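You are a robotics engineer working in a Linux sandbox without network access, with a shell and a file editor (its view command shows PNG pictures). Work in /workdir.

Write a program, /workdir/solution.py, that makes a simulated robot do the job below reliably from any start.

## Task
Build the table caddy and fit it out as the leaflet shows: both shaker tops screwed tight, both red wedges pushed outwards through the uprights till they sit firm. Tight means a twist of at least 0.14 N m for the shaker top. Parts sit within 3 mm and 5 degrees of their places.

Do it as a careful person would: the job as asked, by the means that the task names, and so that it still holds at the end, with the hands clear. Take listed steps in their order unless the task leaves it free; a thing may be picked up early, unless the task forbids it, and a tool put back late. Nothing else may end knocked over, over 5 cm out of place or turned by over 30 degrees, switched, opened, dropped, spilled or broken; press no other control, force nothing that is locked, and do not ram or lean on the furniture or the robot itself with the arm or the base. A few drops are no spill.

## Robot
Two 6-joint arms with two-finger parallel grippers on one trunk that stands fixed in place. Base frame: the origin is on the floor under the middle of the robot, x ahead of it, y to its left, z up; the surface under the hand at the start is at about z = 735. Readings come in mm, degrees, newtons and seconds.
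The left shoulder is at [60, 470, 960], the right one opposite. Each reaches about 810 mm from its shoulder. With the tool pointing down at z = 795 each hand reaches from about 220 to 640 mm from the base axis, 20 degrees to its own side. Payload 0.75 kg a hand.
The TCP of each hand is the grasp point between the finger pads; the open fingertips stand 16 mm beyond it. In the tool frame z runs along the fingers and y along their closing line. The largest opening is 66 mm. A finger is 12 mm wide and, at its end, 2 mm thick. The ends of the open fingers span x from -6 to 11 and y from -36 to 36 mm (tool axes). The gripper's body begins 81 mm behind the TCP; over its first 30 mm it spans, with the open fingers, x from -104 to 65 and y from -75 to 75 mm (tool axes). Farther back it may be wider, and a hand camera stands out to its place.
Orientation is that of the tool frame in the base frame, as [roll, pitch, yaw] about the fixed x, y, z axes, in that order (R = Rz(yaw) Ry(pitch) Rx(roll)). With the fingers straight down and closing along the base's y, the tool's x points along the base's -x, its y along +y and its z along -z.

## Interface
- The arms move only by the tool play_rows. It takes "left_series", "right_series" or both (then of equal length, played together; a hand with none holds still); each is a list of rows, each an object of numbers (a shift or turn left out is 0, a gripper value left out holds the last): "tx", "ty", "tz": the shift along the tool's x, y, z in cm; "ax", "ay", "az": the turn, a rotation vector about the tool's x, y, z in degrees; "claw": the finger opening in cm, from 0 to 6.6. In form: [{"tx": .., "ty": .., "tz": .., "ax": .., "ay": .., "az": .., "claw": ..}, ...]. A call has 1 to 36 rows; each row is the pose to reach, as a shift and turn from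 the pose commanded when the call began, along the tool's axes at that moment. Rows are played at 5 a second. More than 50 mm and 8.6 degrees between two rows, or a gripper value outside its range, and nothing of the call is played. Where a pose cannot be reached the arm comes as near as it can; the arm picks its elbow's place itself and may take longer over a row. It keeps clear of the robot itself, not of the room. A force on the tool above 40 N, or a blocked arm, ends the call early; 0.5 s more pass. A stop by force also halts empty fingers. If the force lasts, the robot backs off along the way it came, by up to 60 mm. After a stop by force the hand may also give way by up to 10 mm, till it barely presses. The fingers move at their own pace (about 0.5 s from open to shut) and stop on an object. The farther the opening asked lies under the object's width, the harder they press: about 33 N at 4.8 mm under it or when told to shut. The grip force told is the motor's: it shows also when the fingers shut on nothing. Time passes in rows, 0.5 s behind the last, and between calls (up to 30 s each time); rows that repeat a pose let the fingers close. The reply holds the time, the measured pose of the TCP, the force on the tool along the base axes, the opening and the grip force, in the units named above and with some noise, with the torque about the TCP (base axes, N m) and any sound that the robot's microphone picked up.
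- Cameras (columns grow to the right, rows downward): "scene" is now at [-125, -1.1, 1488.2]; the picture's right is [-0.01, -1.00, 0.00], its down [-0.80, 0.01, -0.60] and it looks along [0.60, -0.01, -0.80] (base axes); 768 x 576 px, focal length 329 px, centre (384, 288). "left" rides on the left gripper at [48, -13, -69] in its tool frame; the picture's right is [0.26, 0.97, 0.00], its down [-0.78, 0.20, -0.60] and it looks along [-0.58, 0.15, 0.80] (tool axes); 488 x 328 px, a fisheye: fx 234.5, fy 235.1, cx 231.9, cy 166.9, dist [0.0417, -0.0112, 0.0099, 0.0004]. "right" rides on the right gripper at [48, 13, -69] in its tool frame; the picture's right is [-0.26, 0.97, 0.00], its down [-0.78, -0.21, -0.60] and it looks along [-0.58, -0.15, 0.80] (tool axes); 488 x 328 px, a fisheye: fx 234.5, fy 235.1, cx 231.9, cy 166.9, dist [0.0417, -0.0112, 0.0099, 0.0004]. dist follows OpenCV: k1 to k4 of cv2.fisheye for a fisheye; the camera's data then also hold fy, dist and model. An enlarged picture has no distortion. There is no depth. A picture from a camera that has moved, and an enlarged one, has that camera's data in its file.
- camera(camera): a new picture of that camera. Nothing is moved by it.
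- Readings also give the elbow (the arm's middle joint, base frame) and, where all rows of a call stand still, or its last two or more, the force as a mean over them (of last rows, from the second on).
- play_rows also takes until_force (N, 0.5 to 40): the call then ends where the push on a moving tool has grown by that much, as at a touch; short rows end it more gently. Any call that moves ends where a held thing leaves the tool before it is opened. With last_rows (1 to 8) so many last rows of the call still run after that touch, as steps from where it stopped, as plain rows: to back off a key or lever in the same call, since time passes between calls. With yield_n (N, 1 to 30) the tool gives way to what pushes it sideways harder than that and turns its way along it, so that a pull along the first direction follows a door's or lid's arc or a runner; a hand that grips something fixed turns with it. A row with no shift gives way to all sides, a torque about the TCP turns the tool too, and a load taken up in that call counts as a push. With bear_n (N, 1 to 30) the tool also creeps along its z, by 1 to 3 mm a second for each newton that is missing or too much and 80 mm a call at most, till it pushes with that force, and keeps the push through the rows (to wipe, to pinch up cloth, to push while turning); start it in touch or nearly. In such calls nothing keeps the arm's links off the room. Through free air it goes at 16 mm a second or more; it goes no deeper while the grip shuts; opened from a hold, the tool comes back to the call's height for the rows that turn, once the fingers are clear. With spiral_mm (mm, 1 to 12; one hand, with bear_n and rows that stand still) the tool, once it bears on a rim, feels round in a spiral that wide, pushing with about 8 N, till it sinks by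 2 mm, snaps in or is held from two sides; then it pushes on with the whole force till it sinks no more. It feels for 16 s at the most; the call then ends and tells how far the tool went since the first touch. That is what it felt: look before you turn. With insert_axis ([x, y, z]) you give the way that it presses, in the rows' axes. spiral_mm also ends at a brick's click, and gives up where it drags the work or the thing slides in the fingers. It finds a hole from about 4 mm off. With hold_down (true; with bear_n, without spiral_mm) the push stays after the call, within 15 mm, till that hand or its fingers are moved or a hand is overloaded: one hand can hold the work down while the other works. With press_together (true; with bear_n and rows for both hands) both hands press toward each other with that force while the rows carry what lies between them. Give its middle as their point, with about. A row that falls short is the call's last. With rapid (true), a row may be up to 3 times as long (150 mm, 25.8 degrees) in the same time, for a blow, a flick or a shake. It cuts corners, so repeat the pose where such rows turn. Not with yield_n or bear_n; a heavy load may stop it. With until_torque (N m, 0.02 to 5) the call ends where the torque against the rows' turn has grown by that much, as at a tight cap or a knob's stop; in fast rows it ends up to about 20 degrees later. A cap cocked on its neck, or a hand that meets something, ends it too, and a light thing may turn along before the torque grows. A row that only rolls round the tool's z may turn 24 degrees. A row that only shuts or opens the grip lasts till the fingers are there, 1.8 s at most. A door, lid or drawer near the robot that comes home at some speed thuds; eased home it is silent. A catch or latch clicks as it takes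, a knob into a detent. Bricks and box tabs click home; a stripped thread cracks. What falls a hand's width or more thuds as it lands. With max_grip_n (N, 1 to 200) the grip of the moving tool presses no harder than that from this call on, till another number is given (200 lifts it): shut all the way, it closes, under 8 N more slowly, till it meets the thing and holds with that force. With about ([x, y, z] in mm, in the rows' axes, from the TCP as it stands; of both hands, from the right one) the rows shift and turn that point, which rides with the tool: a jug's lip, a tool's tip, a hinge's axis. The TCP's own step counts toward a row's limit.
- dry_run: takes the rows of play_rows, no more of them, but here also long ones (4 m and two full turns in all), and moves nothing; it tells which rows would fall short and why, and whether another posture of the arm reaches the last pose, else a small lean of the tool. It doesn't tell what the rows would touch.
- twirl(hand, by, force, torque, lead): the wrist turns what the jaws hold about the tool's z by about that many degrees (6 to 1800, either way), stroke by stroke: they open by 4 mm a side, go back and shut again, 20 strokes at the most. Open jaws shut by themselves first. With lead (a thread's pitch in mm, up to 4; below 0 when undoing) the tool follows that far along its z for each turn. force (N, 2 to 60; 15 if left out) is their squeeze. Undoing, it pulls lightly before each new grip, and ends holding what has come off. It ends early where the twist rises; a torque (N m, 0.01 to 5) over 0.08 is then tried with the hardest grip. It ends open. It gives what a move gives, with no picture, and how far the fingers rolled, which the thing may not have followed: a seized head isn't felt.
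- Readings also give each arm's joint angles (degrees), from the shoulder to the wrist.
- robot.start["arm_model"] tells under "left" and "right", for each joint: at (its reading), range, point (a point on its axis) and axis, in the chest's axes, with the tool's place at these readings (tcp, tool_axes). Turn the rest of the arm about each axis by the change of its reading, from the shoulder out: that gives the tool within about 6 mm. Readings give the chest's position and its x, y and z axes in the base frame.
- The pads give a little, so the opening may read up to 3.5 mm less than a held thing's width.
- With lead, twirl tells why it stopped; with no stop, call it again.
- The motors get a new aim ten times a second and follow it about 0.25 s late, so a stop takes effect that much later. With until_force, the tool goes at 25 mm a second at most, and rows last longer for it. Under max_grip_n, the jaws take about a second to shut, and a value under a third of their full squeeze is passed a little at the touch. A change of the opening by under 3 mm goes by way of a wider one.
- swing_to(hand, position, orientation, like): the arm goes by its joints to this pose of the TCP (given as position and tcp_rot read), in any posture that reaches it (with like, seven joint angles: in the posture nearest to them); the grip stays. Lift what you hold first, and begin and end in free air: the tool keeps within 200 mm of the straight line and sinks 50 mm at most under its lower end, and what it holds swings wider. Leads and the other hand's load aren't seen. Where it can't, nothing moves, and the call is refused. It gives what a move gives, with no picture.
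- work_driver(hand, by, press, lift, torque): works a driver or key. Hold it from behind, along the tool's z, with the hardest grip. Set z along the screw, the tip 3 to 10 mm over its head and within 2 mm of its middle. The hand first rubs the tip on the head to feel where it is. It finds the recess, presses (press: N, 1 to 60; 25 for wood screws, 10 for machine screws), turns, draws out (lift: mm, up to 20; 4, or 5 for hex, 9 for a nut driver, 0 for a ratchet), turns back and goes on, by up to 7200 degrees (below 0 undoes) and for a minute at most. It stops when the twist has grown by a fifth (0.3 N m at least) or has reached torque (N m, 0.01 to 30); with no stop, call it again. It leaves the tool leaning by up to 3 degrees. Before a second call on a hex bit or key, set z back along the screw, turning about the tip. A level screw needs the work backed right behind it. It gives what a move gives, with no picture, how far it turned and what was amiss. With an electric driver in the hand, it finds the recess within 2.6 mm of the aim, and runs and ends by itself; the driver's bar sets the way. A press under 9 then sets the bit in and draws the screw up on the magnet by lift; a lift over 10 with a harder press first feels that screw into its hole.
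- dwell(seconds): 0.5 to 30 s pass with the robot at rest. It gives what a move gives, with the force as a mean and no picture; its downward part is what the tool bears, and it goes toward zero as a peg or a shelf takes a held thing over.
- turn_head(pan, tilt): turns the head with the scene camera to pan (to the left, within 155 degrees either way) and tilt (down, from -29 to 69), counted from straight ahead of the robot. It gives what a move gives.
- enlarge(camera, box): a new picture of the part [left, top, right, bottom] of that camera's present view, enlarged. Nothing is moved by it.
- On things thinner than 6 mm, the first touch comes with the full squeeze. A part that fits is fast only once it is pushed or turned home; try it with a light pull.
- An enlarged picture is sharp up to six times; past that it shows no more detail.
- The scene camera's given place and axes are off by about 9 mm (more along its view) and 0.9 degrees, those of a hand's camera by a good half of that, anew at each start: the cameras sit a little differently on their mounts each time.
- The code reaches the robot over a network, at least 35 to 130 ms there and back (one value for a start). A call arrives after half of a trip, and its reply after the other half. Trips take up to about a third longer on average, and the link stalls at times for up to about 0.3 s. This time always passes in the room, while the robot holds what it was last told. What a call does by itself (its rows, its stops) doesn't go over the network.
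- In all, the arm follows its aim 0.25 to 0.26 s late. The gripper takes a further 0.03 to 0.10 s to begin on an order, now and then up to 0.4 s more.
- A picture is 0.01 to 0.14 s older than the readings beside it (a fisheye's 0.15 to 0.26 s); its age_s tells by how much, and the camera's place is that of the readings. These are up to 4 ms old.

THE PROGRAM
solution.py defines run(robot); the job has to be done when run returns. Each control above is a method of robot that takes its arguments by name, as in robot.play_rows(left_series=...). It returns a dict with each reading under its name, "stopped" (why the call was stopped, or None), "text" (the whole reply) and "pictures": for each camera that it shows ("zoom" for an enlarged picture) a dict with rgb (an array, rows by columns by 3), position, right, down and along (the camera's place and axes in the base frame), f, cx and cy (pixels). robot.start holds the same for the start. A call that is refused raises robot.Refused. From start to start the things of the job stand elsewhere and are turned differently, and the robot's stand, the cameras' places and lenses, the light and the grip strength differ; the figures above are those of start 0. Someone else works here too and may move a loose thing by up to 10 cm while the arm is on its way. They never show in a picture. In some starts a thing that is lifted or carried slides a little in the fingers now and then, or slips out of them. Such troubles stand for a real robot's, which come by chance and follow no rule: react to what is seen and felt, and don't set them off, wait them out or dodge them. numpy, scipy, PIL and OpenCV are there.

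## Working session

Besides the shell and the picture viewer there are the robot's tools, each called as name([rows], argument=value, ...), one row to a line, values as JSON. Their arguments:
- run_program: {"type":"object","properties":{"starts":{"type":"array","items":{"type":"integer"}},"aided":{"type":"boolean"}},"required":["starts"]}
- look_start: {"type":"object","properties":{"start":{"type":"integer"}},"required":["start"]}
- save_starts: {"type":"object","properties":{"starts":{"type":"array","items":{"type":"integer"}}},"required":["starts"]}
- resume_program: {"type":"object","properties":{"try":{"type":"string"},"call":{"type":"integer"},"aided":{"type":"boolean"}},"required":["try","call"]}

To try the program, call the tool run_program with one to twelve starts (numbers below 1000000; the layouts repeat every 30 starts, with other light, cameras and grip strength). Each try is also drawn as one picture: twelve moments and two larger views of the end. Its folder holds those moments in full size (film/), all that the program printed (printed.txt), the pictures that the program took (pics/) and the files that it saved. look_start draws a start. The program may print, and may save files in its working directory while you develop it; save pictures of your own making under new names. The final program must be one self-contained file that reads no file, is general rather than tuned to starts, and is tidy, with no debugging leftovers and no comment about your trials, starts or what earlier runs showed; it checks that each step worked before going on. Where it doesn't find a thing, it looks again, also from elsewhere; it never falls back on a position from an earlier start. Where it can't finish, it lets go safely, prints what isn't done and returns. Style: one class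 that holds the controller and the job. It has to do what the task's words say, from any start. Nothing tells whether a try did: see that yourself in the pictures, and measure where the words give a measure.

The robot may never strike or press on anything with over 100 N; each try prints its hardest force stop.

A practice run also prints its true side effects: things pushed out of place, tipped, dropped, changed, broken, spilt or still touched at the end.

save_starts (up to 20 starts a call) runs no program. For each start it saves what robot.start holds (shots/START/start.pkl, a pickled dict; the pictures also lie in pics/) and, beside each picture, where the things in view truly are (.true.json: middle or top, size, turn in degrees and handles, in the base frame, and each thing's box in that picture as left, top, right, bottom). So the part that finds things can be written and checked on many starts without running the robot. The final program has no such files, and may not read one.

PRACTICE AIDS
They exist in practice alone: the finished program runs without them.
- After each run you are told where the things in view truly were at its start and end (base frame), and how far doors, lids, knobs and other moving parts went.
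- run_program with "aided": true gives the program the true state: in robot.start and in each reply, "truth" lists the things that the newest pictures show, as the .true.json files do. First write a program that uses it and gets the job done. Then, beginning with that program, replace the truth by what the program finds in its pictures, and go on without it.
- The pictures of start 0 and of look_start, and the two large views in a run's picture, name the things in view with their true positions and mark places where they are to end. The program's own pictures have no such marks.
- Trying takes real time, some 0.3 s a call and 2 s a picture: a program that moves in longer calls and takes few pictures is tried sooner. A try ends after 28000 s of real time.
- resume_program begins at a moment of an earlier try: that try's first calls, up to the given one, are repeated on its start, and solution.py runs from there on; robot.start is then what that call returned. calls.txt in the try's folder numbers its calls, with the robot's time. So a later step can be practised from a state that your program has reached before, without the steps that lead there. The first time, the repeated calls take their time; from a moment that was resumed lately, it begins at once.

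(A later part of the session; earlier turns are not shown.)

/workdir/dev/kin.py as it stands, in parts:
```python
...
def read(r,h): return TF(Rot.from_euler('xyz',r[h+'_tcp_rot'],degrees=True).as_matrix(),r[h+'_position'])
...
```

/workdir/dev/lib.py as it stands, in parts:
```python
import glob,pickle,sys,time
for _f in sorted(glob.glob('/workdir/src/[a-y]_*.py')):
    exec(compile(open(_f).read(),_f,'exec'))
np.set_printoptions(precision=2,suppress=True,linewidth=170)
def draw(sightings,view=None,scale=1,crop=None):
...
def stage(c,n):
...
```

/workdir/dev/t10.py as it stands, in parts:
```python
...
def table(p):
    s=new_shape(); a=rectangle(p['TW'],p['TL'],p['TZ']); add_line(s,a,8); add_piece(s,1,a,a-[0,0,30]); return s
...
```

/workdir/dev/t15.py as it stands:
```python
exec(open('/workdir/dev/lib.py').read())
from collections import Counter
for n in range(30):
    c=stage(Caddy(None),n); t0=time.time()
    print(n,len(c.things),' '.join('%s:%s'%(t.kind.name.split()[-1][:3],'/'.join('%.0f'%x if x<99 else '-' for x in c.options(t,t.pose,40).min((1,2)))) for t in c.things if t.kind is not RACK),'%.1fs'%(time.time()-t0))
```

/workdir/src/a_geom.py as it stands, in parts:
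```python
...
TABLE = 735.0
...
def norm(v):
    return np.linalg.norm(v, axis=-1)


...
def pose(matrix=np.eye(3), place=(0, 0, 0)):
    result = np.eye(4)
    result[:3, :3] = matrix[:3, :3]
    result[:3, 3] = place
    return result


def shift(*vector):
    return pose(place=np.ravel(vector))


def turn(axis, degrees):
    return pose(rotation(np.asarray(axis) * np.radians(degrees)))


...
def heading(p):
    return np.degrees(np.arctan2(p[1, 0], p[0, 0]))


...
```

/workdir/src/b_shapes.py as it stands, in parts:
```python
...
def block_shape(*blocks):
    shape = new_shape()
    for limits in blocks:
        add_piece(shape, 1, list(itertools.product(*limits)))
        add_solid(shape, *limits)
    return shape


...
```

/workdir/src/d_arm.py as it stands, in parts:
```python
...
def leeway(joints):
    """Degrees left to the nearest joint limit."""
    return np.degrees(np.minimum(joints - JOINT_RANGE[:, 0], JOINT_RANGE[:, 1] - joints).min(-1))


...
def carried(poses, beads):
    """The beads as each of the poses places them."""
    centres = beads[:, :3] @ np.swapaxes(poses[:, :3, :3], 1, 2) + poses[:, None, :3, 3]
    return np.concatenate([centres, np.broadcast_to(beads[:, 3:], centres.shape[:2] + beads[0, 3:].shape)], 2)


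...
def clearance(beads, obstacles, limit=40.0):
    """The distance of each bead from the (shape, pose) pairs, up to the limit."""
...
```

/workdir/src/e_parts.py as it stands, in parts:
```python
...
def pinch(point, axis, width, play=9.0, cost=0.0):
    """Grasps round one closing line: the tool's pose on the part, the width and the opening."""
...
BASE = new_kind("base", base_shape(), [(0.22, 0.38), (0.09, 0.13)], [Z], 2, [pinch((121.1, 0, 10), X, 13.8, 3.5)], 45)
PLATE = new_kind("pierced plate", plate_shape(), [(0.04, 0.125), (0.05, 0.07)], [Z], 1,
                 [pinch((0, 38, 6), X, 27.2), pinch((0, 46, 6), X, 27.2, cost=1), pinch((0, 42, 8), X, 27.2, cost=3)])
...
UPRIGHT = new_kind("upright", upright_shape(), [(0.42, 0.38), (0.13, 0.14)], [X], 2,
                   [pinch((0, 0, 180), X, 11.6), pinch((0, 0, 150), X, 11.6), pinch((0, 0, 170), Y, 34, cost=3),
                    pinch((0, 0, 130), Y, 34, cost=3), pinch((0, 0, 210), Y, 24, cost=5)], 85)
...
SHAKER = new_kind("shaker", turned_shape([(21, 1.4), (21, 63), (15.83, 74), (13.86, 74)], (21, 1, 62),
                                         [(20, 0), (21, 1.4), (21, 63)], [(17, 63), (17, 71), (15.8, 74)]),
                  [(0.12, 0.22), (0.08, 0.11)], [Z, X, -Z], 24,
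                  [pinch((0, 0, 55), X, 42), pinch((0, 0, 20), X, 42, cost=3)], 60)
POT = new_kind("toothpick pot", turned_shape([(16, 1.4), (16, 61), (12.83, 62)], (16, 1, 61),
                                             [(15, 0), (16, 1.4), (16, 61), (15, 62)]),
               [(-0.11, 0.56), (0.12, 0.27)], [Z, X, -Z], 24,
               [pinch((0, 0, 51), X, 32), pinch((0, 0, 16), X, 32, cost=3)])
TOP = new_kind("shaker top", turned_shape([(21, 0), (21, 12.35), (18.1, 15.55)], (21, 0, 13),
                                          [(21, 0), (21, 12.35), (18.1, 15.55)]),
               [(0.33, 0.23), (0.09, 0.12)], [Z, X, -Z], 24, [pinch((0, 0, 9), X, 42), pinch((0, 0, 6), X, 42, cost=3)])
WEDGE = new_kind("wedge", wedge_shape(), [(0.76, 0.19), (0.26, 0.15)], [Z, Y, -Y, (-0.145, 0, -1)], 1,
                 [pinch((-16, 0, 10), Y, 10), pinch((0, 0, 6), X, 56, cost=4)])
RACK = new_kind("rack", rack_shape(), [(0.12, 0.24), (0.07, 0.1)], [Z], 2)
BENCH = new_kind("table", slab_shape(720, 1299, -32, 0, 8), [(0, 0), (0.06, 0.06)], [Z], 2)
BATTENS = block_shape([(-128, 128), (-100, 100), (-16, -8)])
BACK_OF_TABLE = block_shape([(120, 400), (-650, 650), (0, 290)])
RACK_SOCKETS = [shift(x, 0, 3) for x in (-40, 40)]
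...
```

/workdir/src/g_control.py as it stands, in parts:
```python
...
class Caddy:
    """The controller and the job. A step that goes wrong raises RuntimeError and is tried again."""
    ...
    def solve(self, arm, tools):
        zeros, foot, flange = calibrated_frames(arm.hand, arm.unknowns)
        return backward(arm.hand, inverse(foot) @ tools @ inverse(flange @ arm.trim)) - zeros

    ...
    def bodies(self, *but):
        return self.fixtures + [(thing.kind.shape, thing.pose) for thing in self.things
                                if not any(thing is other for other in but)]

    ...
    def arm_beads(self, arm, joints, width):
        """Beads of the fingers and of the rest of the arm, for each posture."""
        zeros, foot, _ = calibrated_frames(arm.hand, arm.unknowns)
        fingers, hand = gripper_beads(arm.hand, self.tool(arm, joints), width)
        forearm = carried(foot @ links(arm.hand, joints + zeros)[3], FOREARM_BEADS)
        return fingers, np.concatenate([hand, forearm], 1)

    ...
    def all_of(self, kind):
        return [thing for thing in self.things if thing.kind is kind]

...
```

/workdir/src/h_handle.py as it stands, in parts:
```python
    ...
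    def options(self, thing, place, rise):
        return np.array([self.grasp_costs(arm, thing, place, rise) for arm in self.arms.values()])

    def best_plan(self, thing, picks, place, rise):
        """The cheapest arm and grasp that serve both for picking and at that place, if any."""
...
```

```bash
cd /workdir && python3 - <<'E'
p='dev/lib.py'; s=open(p).read()
s=s.replace('''for _f in sorted(glob.glob('/workdir/src/[a-y]_*.py')):
    exec(compile(open(_f).read(),_f,'exec'))
''','''_src=''.join(open(_f).read() for _f in sorted(glob.glob('/workdir/src/[a-y]_*.py'))); open('/tmp/all.py','w').write(_src)
exec(compile(_src,'/tmp/all.py','exec'))
''')
open(p,'w').write(s)
E
export OMP_NUM_THREADS=1; python3 dev/t15.py
```

```text
0 15 bas:4/1 upr:-/0 upr:-/0 bar:3/0 hol:0/- hol:0/- pla:0/- wed:-/0 wed:-/0 top:-/1 top:-/1 sha:-/0 sha:-/0 pot:-/0 0.9s
1 15 bas:0/3 upr:-/0 upr:-/1 bar:0/2 hol:0/- hol:0/- pla:0/- wed:-/0 wed:-/- top:1/2 top:-/2 sha:4/0 sha:-/0 pot:-/0 0.9s
2 15 bas:0/1 upr:-/0 upr:-/0 bar:7/6 hol:0/7 hol:0/- pla:0/- wed:-/0 wed:-/0 top:-/1 top:-/1 sha:-/0 sha:-/3 pot:-/0 0.8s
3 15 bas:5/0 upr:-/0 upr:-/0 bar:2/0 hol:0/0 hol:0/- pla:0/- wed:-/0 wed:-/1 top:-/1 top:-/1 sha:-/0 sha:-/- pot:-/0 0.8s
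4 15 bas:3/1 upr:-/0 upr:-/0 bar:2/0 hol:0/0 hol:0/- pla:0/- wed:-/0 wed:-/- top:-/1 top:-/1 sha:-/0 sha:-/0 pot:-/0 0.8s
5 15 bas:3/0 upr:-/0 upr:-/0 bar:3/0 hol:0/5 hol:0/- pla:0/- wed:-/2 wed:-/0 top:-/1 top:-/1 sha:-/0 sha:-/2 pot:-/- 0.7s
6 15 bas:1/1 upr:-/0 upr:-/0 bar:0/0 hol:0/- hol:0/4 pla:0/- wed:-/0 wed:-/1 top:-/1 top:-/1 sha:-/0 sha:-/1 pot:-/0 0.9s
7 15 bas:0/2 upr:-/0 upr:-/0 bar:1/1 hol:0/- hol:0/- pla:0/- wed:-/0 wed:-/- top:-/1 top:-/2 sha:-/0 sha:-/0 pot:-/0 0.8s
8 15 bas:1/1 upr:-/0 upr:-/0 bar:0/0 hol:0/- hol:0/4 pla:0/- wed:-/0 wed:-/1 top:-/1 top:-/- sha:-/0 sha:-/0 pot:-/0 0.8s
9 15 bas:2/- upr:-/0 upr:-/0 bar:2/0 hol:0/- hol:0/6 pla:0/- wed:-/0 wed:-/- top:-/1 top:-/1 sha:-/0 sha:-/0 pot:-/0 0.9s
10 15 bas:0/1 upr:-/0 upr:-/0 bar:1/0 hol:0/- hol:0/- pla:0/- wed:-/0 wed:-/1 top:-/1 top:-/1 sha:-/- sha:-/- pot:-/0 0.7s
11 15 bas:3/1 upr:-/0 upr:-/0 bar:1/0 hol:0/- hol:0/6 pla:0/- wed:-/- wed:-/0 top:-/1 top:-/1 sha:-/0 sha:-/0 pot:-/0 1.0s
12 15 bas:2/0 upr:-/0 upr:-/0 bar:0/0 hol:0/- hol:0/6 pla:0/- wed:-/0 wed:-/0 top:-/1 top:-/- sha:-/0 sha:-/- pot:-/0 0.7s
13 15 bas:2/1 upr:-/0 upr:-/0 bar:1/0 hol:0/- hol:0/3 pla:0/- wed:-/0 wed:-/0 top:-/1 top:-/1 sha:-/0 sha:-/0 pot:-/2 0.9s
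14 15 bas:0/1 upr:-/0 upr:-/0 bar:3/2 hol:0/- hol:0/- pla:0/- wed:-/0 wed:-/0 top:-/1 top:-/1 sha:0/0 sha:-/0 pot:-/0 0.9s
15 15 bas:1/1 upr:-/0 upr:-/0 bar:0/1 hol:0/- hol:0/- pla:0/- wed:-/0 wed:-/0 top:-/1 top:-/1 sha:-/0 sha:-/- pot:-/0 0.8s
16 15 bas:1/1 upr:-/0 upr:-/0 bar:0/1 hol:0/- hol:0/- pla:0/- wed:-/0 wed:-/0 top:-/1 top:-/6 sha:-/0 sha:-/- pot:-/0 0.8s
17 15 bas:2/1 upr:-/0 upr:-/0 bar:1/0 hol:0/- hol:0/- pla:0/- wed:-/0 wed:-/- top:-/1 top:-/1 sha:-/0 sha:-/0 pot:-/0 0.8s
18 15 bas:0/1 upr:-/0 upr:-/0 bar:0/1 hol:0/- hol:0/- pla:0/- wed:-/- wed:-/- top:-/1 top:-/1 sha:0/0 sha:-/- pot:-/0 0.8s
19 15 bas:0/1 upr:-/0 upr:-/0 bar:0/1 hol:0/- hol:0/- pla:0/- wed:-/0 wed:-/0 top:1/1 top:-/1 sha:5/0 sha:-/0 pot:-/0 1.0s
20 15 bas:2/1 upr:-/0 upr:-/0 bar:1/0 hol:0/2 hol:0/- pla:0/- wed:-/0 wed:-/0 top:-/1 top:-/1 sha:-/0 sha:-/0 pot:-/1 0.8s
21 15 bas:3/1 upr:-/0 upr:-/0 bar:3/0 hol:0/- hol:0/1 pla:0/- wed:-/0 wed:-/1 top:-/1 top:-/- sha:-/0 sha:-/0 pot:-/0 0.8s
22 15 bas:0/1 upr:-/0 upr:-/0 bar:0/0 hol:0/- hol:0/- pla:0/- wed:-/0 wed:-/- top:-/1 top:-/9 sha:-/0 sha:-/0 pot:-/0 0.9s
23 15 bas:1/1 upr:-/0 upr:-/0 bar:0/0 hol:0/3 hol:0/- pla:0/- wed:-/4 wed:-/- top:-/1 top:-/1 sha:-/0 sha:-/8 pot:-/- 0.7s
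24 15 bas:3/0 upr:-/0 upr:-/0 bar:2/0 hol:0/0 hol:0/- pla:0/- wed:-/2 wed:-/0 top:-/1 top:-/- sha:-/0 sha:-/3 pot:-/0 0.7s
25 15 bas:1/1 upr:-/0 upr:-/0 bar:0/0 hol:0/4 hol:0/- pla:0/- wed:-/1 wed:-/0 top:2/1 top:-/1 sha:-/0 sha:-/- pot:-/0 0.8s
26 15 bas:1/0 upr:-/0 upr:-/0 bar:0/1 hol:0/4 hol:0/- pla:0/- wed:-/0 wed:-/0 top:-/1 top:-/1 sha:-/0 sha:-/0 pot:-/0 0.9s
27 15 bas:0/- upr:-/0 upr:-/0 bar:0/1 hol:0/- hol:0/- pla:0/- wed:-/- wed:-/2 top:2/1 top:6/1 sha:-/0 sha:-/0 pot:-/0 0.9s
28 15 bas:1/1 upr:-/0 upr:-/0 bar:0/0 hol:0/- hol:0/- pla:0/- wed:-/0 wed:-/0 top:-/1 top:-/1 sha:-/0 sha:-/0 pot:3/0 0.9s
29 15 bas:2/0 upr:-/0 upr:-/0 bar:1/8 hol:0/- hol:0/5 pla:0/- wed:-/0 wed:-/0 top:-/1 top:-/- sha:-/0 sha:-/0 pot:-/0 0.8s
```

```bash
cd /workdir && cat > dev/t15.py <<'E'
exec(open('/workdir/dev/lib.py').read())
for n in range(30):
    c=stage(Caddy(None),n); c.things=[t for t in c.things if t.kind is not UPRIGHT]; o=[]; r=c.all_of(RACK)[0].pose[:2,3]
    for k in (POT,SHAKER,TOP,WEDGE):
        for t in c.all_of(k):
            x=c.options(t,t.pose,40).min()
            if x>3: o.append('%s %.1f at %s rel rack %s d%.0f yaw %.0f'%(k.name,x,t.pose[:2,3],t.pose[:2,3]-r,norm(t.pose[:2,3]-[60,-470]),heading(t.pose)))
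        c.things=[t for t in c.things if t.kind is not k]
    print(n,o)
E
export OMP_NUM_THREADS=1; python3 dev/t15.py
```

```text
0 []
1 []
2 []
3 []
4 ['wedge inf at [ 510. -290.] rel rack [-60.  10.] d485 yaw -105']
5 []
6 []
7 ['wedge inf at [ 667. -132.] rel rack [97. 68.] d695 yaw -141']
8 ['shaker top inf at [ 740. -275.] rel rack [170. -25.] d707 yaw 162']
9 ['wedge inf at [ 664. -374.] rel rack [ 94. -74.] d612 yaw 111']
10 ['shaker inf at [ 762. -287.] rel rack [192. -37.] d725 yaw 34']
11 []
12 ['shaker inf at [ 731. -275.] rel rack [161. -25.] d699 yaw 176', 'shaker top 3.6 at [ 677. -207.] rel rack [107.  43.] d671 yaw 179']
13 []
14 []
15 ['shaker inf at [ 748. -314.] rel rack [178. -64.] d705 yaw 83']
16 []
17 []
18 ['wedge 6.0 at [644. -96.] rel rack [ 74. 104.] d693 yaw -148']
19 []
20 []
21 []
22 ['shaker top 6.1 at [647. -94.] rel rack [ 77. 156.] d697 yaw 177', 'wedge inf at [ 706. -321.] rel rack [136. -71.] d663 yaw -133']
23 ['toothpick pot inf at [ 756. -305.] rel rack [186.  -5.] d715 yaw 62', 'wedge inf at [ 675. -261.] rel rack [105.  39.] d650 yaw 126']
24 ['shaker top inf at [ 711. -380.] rel rack [141. -30.] d657 yaw -104']
25 []
26 []
27 ['wedge inf at [ 509. -190.] rel rack [-61.  10.] d529 yaw 127']
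28 []
29 []
```

```bash
cd /workdir && cat > dev/t16.py <<'E'
exec(open('/workdir/dev/lib.py').read())
for n,xy in ((7,(667,-132)),(9,(664,-374)),(22,(706,-321)),(23,(675,-261)),(27,(509,-190))):
    c=stage(Caddy(None),n); c.things=[t for t in c.things if t.kind.name in('wedge','rack')]; c.fixtures=c.fixtures[:1]
    t=min(c.things,key=lambda t:norm(t.pose[:2,3]-xy)); arm=c.arms['right']; k=t.kind; print(n)
    for g,G in enumerate(k.grasps):
        T=t.pose@G
        if T[2,2]>0: continue
        q=c.solve(arm,np.array([T,T@shift(0,0,-20),T@shift(0,0,-55),shift(0,0,40)@T]))
        if leeway(q).min()<-14.1: continue
        f,r=(clearance(b,c.bodies(t)+[(BENCH.shape,c.table.pose)],16).min(1) for b in c.arm_beads(arm,q,k.openings[g]))
        if r.min()>-10: print('  ',g//72,g%72//36,g%36*10-180,np.degrees(q[0]).round(),leeway(q).round(),f.round(1),r.round())
E
export OMP_NUM_THREADS=1; python3 dev/t16.py; grep -h leaflet -A3 shots/*/pics/*scene.true.json | python3 -c "
import sys,json
for l in sys.stdin:
    if l[0]!='{': continue
    T={t['name']:t for t in json.loads(l)['things']}; p=T['pierced plate']['centre']
    print([(k[:5],t['centre'][0]-p[0]-95,t['centre'][1]-p[1]+300,t['yaw']) for k,t in T.items() if k.split()[-1] in('leaflet','tin','clamp')])"
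```

```text
7
   0 0 40 [ 27.  67.  46.  16.  29. 156.] [ 1.  6. 14.  5.] [ 2.9 16.  16.  16. ] [-1. 14. 16. 16.]
   0 1 -50 [ 27.  65.  56.  44.  14. -51.] [3. 3. 2. 7.] [ 2.  14.9 16.  16. ] [-9.  4. 16. 16.]
   0 1 -40 [ 27.  68.  43.  15.  30. -22.] [-0.  5. 14.  5.] [ 2.1 16.  16.  16. ] [ 8. 16. 16. 16.]
9
   0 0 20 [ 14.  75.  23. -20.  80. -93.] [-7. -4. -2. -4.] [ 3.2 16.  16.  16. ] [16. 16. 16. 16.]
   0 0 30 [ 18.  74.  27. -31.  79. -87.] [-6. -4. -1. -2.] [ 3. 16. 16. 16.] [16. 16. 16. 16.]
   0 0 40 [ 20.  77.  26. -41.  80. -82.] [-9. -7. -4. -3.] [ 2.9 16.  16.  16. ] [-1. 14. 16. 16.]
   0 1 -50 [ 23.  81.  21. -50.  83. 101.] [-13. -11.  -9.  -6.] [ 2.  14.9 16.  16. ] [ 9. 16. 16. 16.]
   0 1 -40 [ 20.  76.  26. -41.  80.  97.] [-8. -6. -3. -3.] [ 2.1 16.  16.  16. ] [16. 16. 16. 16.]
   0 1 -30 [ 17.  74.  26. -31.  79.  92.] [-6. -4. -0. -2.] [ 2.4 16.  16.  16. ] [16. 16. 16. 16.]
   0 1 -20 [ 14.  75.  22. -20.  81.  86.] [-7. -4. -3. -5.] [ 2.8 16.  16.  16. ] [16. 16. 16. 16.]
   1 0 -50 [   5.   49.   91.  127.   15. -138.] [6. 7. 9. 4.] [-2.   8.5 16.  16. ] [ 5. 16. 16. 16.]
   1 0 -40 [  6.  49.  85.  54.  12. -65.] [3. 3. 3. 6.] [-1.9 13.4 16.  16. ] [16. 16. 16. 16.]
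   1 0 -30 [  7.  51.  75.  17.  25. -28.] [16. 16. 17. 20.] [-1.6 15.7 16.  16. ] [16. 16. 16. 16.]
   1 0 -20 [  8.  55.  63.   7.  42. -18.] [13. 16. 22. 17.] [-1.2 16.  16.  16. ] [16. 16. 16. 16.]
   1 0 -10 [  8.  63.  45.   2.  62. -14.] [ 5.  8. 13.  9.] [-0.6 16.  16.  16. ] [16. 16. 16. 16.]
   1 1 10 [  8.  61.  49.   3.  60. 166.] [6. 6. 6. 6.] [-0.4 16.  16.  16. ] [16. 16. 16. 16.]
   1 1 20 [  7.  54.  65.   7.  41. 162.] [10. 10. 10.  9.] [-0.8 16.  16.  16. ] [16. 16. 16. 16.]
   1 1 30 [  7.  51.  77.  18.  24. 151.] [15. 15. 16. 18.] [-1. 16. 16. 16.] [16. 16. 16. 16.]
   1 1 40 [  6.  49.  86.  58.  12. 110.] [3. 3. 3. 5.] [-1.1 12.6 16.  16. ] [12. 16. 16. 16.]
22
   0 0 30 [  8.  69.  37.  24.  52. 130.] [-1.  4. 11.  3.] [ 3. 16. 16. 16.] [16. 16. 16. 16.]
   0 0 40 [  6.  65.  51.  41.  40. 112.] [ 3.  8. 14.  8.] [ 2.9 16.  16.  16. ] [16. 16. 16. 16.]
   0 1 -60 [   3.   65.   63.   88.   37. -114.] [ 3.  7. 13.  9.] [ 2.1 12.1 16.  16. ] [-9.  1. 16. 16.]
   0 1 -50 [  5.  64.  58.  64.  35. -90.] [ 4.  8. 15.  9.] [ 2.  14.9 16.  16. ] [ 9. 16. 16. 16.]
   0 1 -40 [  6.  65.  49.  40.  40. -66.] [ 3.  7. 14.  8.] [ 2.1 16.  16.  16. ] [16. 16. 16. 16.]
   0 1 -30 [  8.  71.  34.  23.  54. -49.] [-3.  2. 10.  2.] [ 2.4 16.  16.  16. ] [16. 16. 16. 16.]
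   1 0 40 [ 24.  77.  27. -41.  65. -99.] [-9. -4.  3. -3.] [-1.1 14.2 16.  16. ] [-5. 10. 16. 16.]
   1 1 -50 [ 26.  76.  33. -54.  62.  92.] [-8. -4.  2. -2.] [-2.  10.9 16.  16. ] [ 5. 15. 16. 16.]
   1 1 -40 [ 24.  77.  25. -40.  66.  80.] [-9. -4.  2. -4.] [-1.9 13.4 16.  16. ] [16. 16. 16. 16.]
23
   1 0 -40 [ 14.  56.  70.  41.  21. -56.] [12. 12. 11. 15.] [-1.9 13.4 16.  16. ] [ 4. 16. 16. 16.]
   1 0 -30 [ 16.  59.  59.  18.  35. -32.] [ 9. 13. 20. 14.] [-1.6 15.7 16.  16. ] [16. 16. 16. 16.]
   1 0 -20 [ 17.  66.  42.   8.  54. -23.] [ 2.  6. 13.  6.] [-1.2 16.  16.  16. ] [16. 16. 16. 16.]
   1 1 20 [ 17.  64.  45.   8.  52. 157.] [ 4.  8. 14.  8.] [-0.8 16.  16.  16. ] [16. 16. 16. 16.]
   1 1 30 [ 15.  58.  61.  18.  34. 146.] [10. 14. 20. 14.] [-1. 16. 16. 16.] [16. 16. 16. 16.]
   1 1 40 [ 14.  55.  72.  44.  20. 121.] [11. 11. 11. 14.] [-1.1 14.2 16.  16. ] [-5. 10. 16. 16.]
27
   0 0 -50 [  14.   69.   47.   45.   89. -124.] [-1. -1. -2.  4.] [-8.6 -2.6 16.  16. ] [ 9. 16. 16. 16.]
   0 0 -40 [  17.   63.   54.   38.   82. -122.] [ 5.  6.  6. 10.] [-6.5 -0.1 16.  16. ] [16. 16. 16. 16.]
   0 0 -30 [  20.   58.   59.   30.   74. -119.] [10. 11. 13. 14.] [-4.6  2.2 16.  16. ] [16. 16. 16. 16.]
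   0 0 -20 [  23.   55.   64.   21.   68. -113.] [13. 15. 18. 18.] [-4.2  4.1 16.  16. ] [16. 16. 16. 16.]
   0 0 -10 [  27.   52.   67.   11.   63. -105.] [16. 18. 21. 20.] [-3.8  5.6 16.  16. ] [16. 16. 16. 16.]
   0 0 0 [ 31.  51.  69.   0.  60. -96.] [17. 19. 23. 21.] [-3.4  6.8 16.  16. ] [16. 16. 16. 16.]
   0 0 10 [ 34.  51.  70. -12.  59. -87.] [17. 20. 23. 22.] [-2.8  7.7 16.  16. ] [16. 16. 16. 16.]
   0 0 20 [ 38.  52.  70. -23.  61. -77.] [16. 18. 22. 21.] [-2.1  8.4 16.  16. ] [16. 16. 16. 16.]
   0 0 30 [ 42.  54.  69. -34.  64. -68.] [14. 16. 19. 19.] [-1.5  9.  16.  16. ] [16. 16. 16. 16.]
   0 0 40 [ 45.  57.  67. -43.  69. -61.] [11. 12. 15. 16.] [-1.5  9.4 16.  16. ] [16. 16. 16. 16.]
   0 1 -60 [ 50.  66.  61. -59.  82. 127.] [2. 3. 4. 8.] [-1. 10. 16. 16.] [-9.  1. 16. 16.]
   0 1 -50 [ 47.  61.  65. -51.  75. 124.] [ 7.  8. 10. 12.] [-1.   9.6 16.  16. ] [ 9. 16. 16. 16.]
   0 1 -40 [ 45.  57.  67. -43.  69. 118.] [11. 13. 15. 16.] [-1.   9.3 16.  16. ] [16. 16. 16. 16.]
   0 1 -30 [ 41.  53.  69. -34.  64. 111.] [15. 16. 19. 19.] [-1.6  8.9 16.  16. ] [16. 16. 16. 16.]
   0 1 -20 [ 38.  51.  70. -23.  61. 103.] [17. 19. 22. 21.] [-2.3  8.4 16.  16. ] [16. 16. 16. 16.]
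   0 1 -10 [ 34.  51.  70. -12.  59.  93.] [17. 20. 23. 22.] [-3.   7.8 16.  16. ] [16. 16. 16. 16.]
   0 1 0 [30. 51. 69.  0. 60. 83.] [17. 19. 23. 21.] [-3.6  6.9 16.  16. ] [16. 16. 16. 16.]
   0 1 10 [26. 52. 66. 11. 64. 74.] [16. 18. 21. 20.] [-4.1  5.8 16.  16. ] [16. 16. 16. 16.]
   0 1 20 [22. 55. 63. 21. 68. 67.] [13. 15. 17. 17.] [-4.4  4.5 16.  16. ] [16. 16. 16. 16.]
   0 1 30 [19. 59. 59. 30. 75. 61.] [ 9. 10. 12. 13.] [-5.3  2.8 16.  16. ] [16. 16. 16. 16.]
   0 1 40 [16. 64. 53. 37. 82. 58.] [4. 5. 5. 9.] [-7.5  0.7 16.  16. ] [16. 16. 16. 16.]
   1 0 -40 [  30.   39.  108.  148.    8. -154.] [-8. -7. -2. -4.] [-1.9  9.9 16.  16. ] [16. 16. 16. 16.]
   1 0 -30 [ 31.  39. 101.  18.  10. -23.] [1. 2. 4. 6.] [-1.6  8.3 16.  16. ] [16. 16. 16. 16.]
   1 0 -20 [31. 41. 92.  4. 27. -9.] [18. 19. 22. 23.] [-2.1  6.6 16.  16. ] [16. 16. 16. 16.]
   1 0 -10 [32. 45. 81.  1. 43. -6.] [23. 25. 30. 27.] [-3.  5. 16. 16.] [16. 16. 16. 16.]
   1 0 0 [32. 52. 68.  0. 60. -5.] [16. 19. 22. 21.] [-4.1  3.3 16.  16. ] [16. 16. 16. 16.]
   1 0 10 [32. 60. 52. -1. 78. -4.] [ 8.  9. 10. 12.] [-5.6  1.9 16.  16. ] [16. 16. 16. 16.]
   1 1 -10 [ 32.  58.  55.  -1.  77. 176.] [-4. -3. -3. -3.] [-5.3  1.6 16.  16. ] [16. 16. 16. 16.]
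   1 1 0 [ 32.  50.  71.   0.  59. 175.] [-3. -3. -3. -3.] [-4.1  2.9 16.  16. ] [16. 16. 16. 16.]
   1 1 10 [ 32.  45.  83.   1.  42. 174.] [-2. -2. -2. -2.] [-3.3  4.5 16.  16. ] [16. 16. 16. 16.]
   1 1 20 [ 31.  41.  94.   5.  26. 170.] [2. 2. 1. 1.] [-1.7  6.1 16.  16. ] [16. 16. 16. 16.]
   1 1 30 [ 31.  39. 102.  20.   9. 155.] [0. 1. 3. 5.] [-1.4  7.8 16.  16. ] [16. 16. 16. 16.]
   1 1 40 [ 30.  39. 109. 152.   9.  23.] [-12. -11.  -6.  -4.] [-1.5  9.4 16.  16. ] [12. 16. 16. 16.]
[('leafl', 157.0, 101.0, -88.0)]
```

```bash
cd /workdir && python3 - <<'E'
p='src/e_parts.py'; s=open(p).read()
s=s.replace("[pinch((-16, 0, 10), Y, 10), pinch((0, 0, 6), X, 56, cost=4)]","[pinch((-18, 0, 10), Y, 10), pinch((-18, 0, 12), Y, 10, 4, 3), pinch((10, 0, 9.5), Y, 10, 4, 4),\n                  pinch((0, 0, 9.5), X, 56, cost=4)]")
s=s.replace("block_shape([(120, 400), (-650, 650), (0, 290)])","block_shape([(170, 400), (-650, 650), (115, 290)], [(210, 400), (-650, 650), (0, 115)])")
open(p,'w').write(s)
E
cat > dev/t17.py <<'E'
exec(open('/workdir/dev/lib.py').read())
for n in (0,3,2,7,1):
    c=stage(Caddy(None),n); p=c.all_of(PLATE)[0]; c.things=[t for t in c.things if t.kind.name in('pierced plate','rack')]
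    picks=c.options(p,p.pose,40); e=c.table.pose[0,3]-360
    print(n,p.pose[:2,3],'tilts',[(g//36,g%36*10-180) for g in np.flatnonzero(np.isfinite(picks[0,:72,0]))])
    for yaw in (-90,-100,-110,-125):
        for dx in (100,120):
            o=[]
            for y in range(-120,100,20):
                b=shift(e+dx,y,TABLE)@turn(Z,yaw)
                if clearance(carried(b[None],BASE.beads),c.bodies()).min()<8: o.append('  x'); continue
                pl=c.best_plan(p,picks,b@shift(0,0,46),200); o.append('%3d'%(pl.grasp%36*10-180) if pl else '  -')
            print('  ',yaw,dx,' '.join(o))
E
export OMP_NUM_THREADS=1; python3 dev/t15.py | grep -v '\[\]'; python3 dev/t17.py; for n in $(seq 0 29); do grep -A14 "^== $n " tab.txt | grep -m1 pierced | cut -c24-38; done | sort | uniq -c
```

```text
4 ['wedge 3.2 at [ 510. -290.] rel rack [-60.  10.] d485 yaw -105']
7 ['wedge 8.0 at [ 667. -132.] rel rack [97. 68.] d695 yaw -141']
8 ['shaker top 5.7 at [ 740. -275.] rel rack [170. -25.] d707 yaw 162']
9 ['wedge 5.8 at [ 664. -374.] rel rack [ 94. -74.] d612 yaw 111']
10 ['shaker 3.9 at [ 762. -287.] rel rack [192. -37.] d725 yaw 34']
12 ['shaker top 3.6 at [ 677. -207.] rel rack [107.  43.] d671 yaw 179']
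18 ['wedge 6.1 at [644. -96.] rel rack [ 74. 104.] d693 yaw -148']
22 ['shaker top 6.1 at [647. -94.] rel rack [ 77. 156.] d697 yaw 177', 'wedge 4.5 at [ 706. -321.] rel rack [136. -71.] d663 yaw -133']
23 ['toothpick pot 4.5 at [ 756. -305.] rel rack [186.  -5.] d715 yaw 62', 'wedge 6.6 at [ 675. -261.] rel rack [105.  39.] d650 yaw 126']
24 ['shaker top 3.3 at [ 711. -380.] rel rack [141. -30.] d657 yaw -104']
27 ['wedge 4.7 at [ 509. -190.] rel rack [-61.  10.] d529 yaw 127']
0 [565. 250.] tilts [(np.int64(0), np.int64(0)), (np.int64(0), np.int64(10)), (np.int64(0), np.int64(20)), (np.int64(0), np.int64(30)), (np.int64(0), np.int64(40)), (np.int64(1), np.int64(-50)), (np.int64(1), np.int64(-40)), (np.int64(1), np.int64(-30)), (np.int64(1), np.int64(-20)), (np.int64(1), np.int64(-10)), (np.int64(1), np.int64(0))]
   -90 100   -   -   - -50  40  30   x   x   x   x   x
   -90 120   -   -   -   - -50 -40   x   x   x   x   x
   -100 100   -   - -50  40 -40  30   x   x   x   x   x
   -100 120   -   -   - -50  40  30   x   x   x   x   x
   -110 100   - -50 -50  40  30  30  20   x   x   x   x
   -110 120   -   - -50  40 -40  30   x   x   x   x   x
   -125 100 -50 -50  40 -40  30  30  20   x   x   x   x
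   -125 120   - -50  40 -40  30  30   x   x   x   x   x
3 [515. 200.] tilts [(np.int64(0), np.int64(0)), (np.int64(0), np.int64(10)), (np.int64(0), np.int64(20)), (np.int64(0), np.int64(30)), (np.int64(0), np.int64(40)), (np.int64(1), np.int64(-50)), (np.int64(1), np.int64(-40)), (np.int64(1), np.int64(-30)), (np.int64(1), np.int64(-20)), (np.int64(1), np.int64(-10)), (np.int64(1), np.int64(0))]
   -90 100   -   - -50   x   x   x   x   x   x   x   x
   -90 120   -   -   -   x   x   x   x   x   x   x   x
   -100 100   - -50 -40 -40   x   x   x   x   x   x   x
   -100 120   -   - -50  40   x   x   x   x   x   x   x
   -110 100 -50 -50 -40  30   x   x   x   x   x   x   x
   -110 120   - -50  40  40   x   x   x   x   x   x   x
   -125 100 -50  40  30  30   x   x   x   x   x   x   x
   -125 120 -50  40  40   x   x   x   x   x   x   x   x
2 [465. 300.] tilts [(np.int64(0), np.int64(-30)), (np.int64(0), np.int64(-20)), (np.int64(0), np.int64(-10)), (np.int64(0), np.int64(0)), (np.int64(0), np.int64(10)), (np.int64(0), np.int64(20)), (np.int64(0), np.int64(30)), (np.int64(0), np.int64(40)), (np.int64(1), np.int64(-50)), (np.int64(1), np.int64(-40)), (np.int64(1), np.int64(-30)), (np.int64(1), np.int64(-20)), (np.int64(1), np.int64(-10)), (np.int64(1), np.int64(0)), (np.int64(1), np.int64(10)), (np.int64(1), np.int64(20))]
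   -90 100   -   - -40 -30 -20  10  10   0   x   x   x
   -90 120   -   - -50 -40  20  20  10   0   x   x   x
   -100 100   x   x   x   x   x   x   x   x   x   x   x
   -100 120   - -50 -40 -30  20  20  10  10   0   x   x
   -110 100   x   x   x   x   x   x   x   x   x   x   x
   -110 120   x   x   x   x   x   x   x   x   x   x   x
   -125 100   x   x   x   x   x   x   x   x   x   x   x
   -125 120   x   x   x   x   x   x   x   x   x   x   x
7 [515. 350.] tilts [(np.int64(0), np.int64(-20)), (np.int64(0), np.int64(-10)), (np.int64(0), np.int64(0)), (np.int64(0), np.int64(10)), (np.int64(0), np.int64(20)), (np.int64(0), np.int64(30)), (np.int64(0), np.int64(40)), (np.int64(1), np.int64(-40)), (np.int64(1), np.int64(-30)), (np.int64(1), np.int64(-20)), (np.int64(1), np.int64(-10)), (np.int64(1), np.int64(0)), (np.int64(1), np.int64(10))]
   -90 100   -   -   - -40  30  20  20 -10 -10   0   0
   -90 120   -   -   -  40  40 -30  20  20 -10   0   0
   -100 100   -   - -40 -40 -30  20  20 -10 -10   0   0
   -100 120   -   -   -  40  30  20  20  20 -10 -10   0
   -110 100   -   - -40  30 -30  20  20 -10 -10   0   0
   -110 120   -   -  40  40 -30  20  20  20 -10 -10   0
   -125 100   -  40  30 -30  20  20  20 -10 -10 -10   0
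   -125 120   -  40  40  30 -30  20  20  20 -10 -10   0
1 [515. 400.] tilts [(np.int64(0), np.int64(0)), (np.int64(0), np.int64(10)), (np.int64(0), np.int64(20)), (np.int64(1), np.int64(-30)), (np.int64(1), np.int64(-20)), (np.int64(1), np.int64(-10)), (np.int64(1), np.int64(0)), (np.int64(1), np.int64(10)), (np.int64(1), np.int64(20))]
   -90 100   -   -   -   - -30 -20 -20 -10 -10   0   0
   -90 120   -   -   -   -   - -30 -20 -20 -10   0   0
   -100 100   -   -   -   - -30 -20 -20 -10 -10   0   0
   -100 120   -   -   -   - -30  20 -20 -20 -10 -10   0
   -110 100   -   -   - -30 -30 -20 -20 -10 -10   0   0
   -110 120   -   -   -   - -30  20 -20 -20 -10 -10   0
   -125 100   -   -   - -30  20 -20 -20 -10 -10 -10   0
   -125 120   -   -   - -30 -30 -20 -20 -20 -10 -10   0
      1 [465.0, 300.0, 
      2 [515.0, 200.0, 
      4 [515.0, 250.0, 
     12 [515.0, 300.0, 
      4 [515.0, 350.0, 
      1 [515.0, 400.0, 
      5 [565.0, 250.0, 
      1 [565.0, 300.0, 
```

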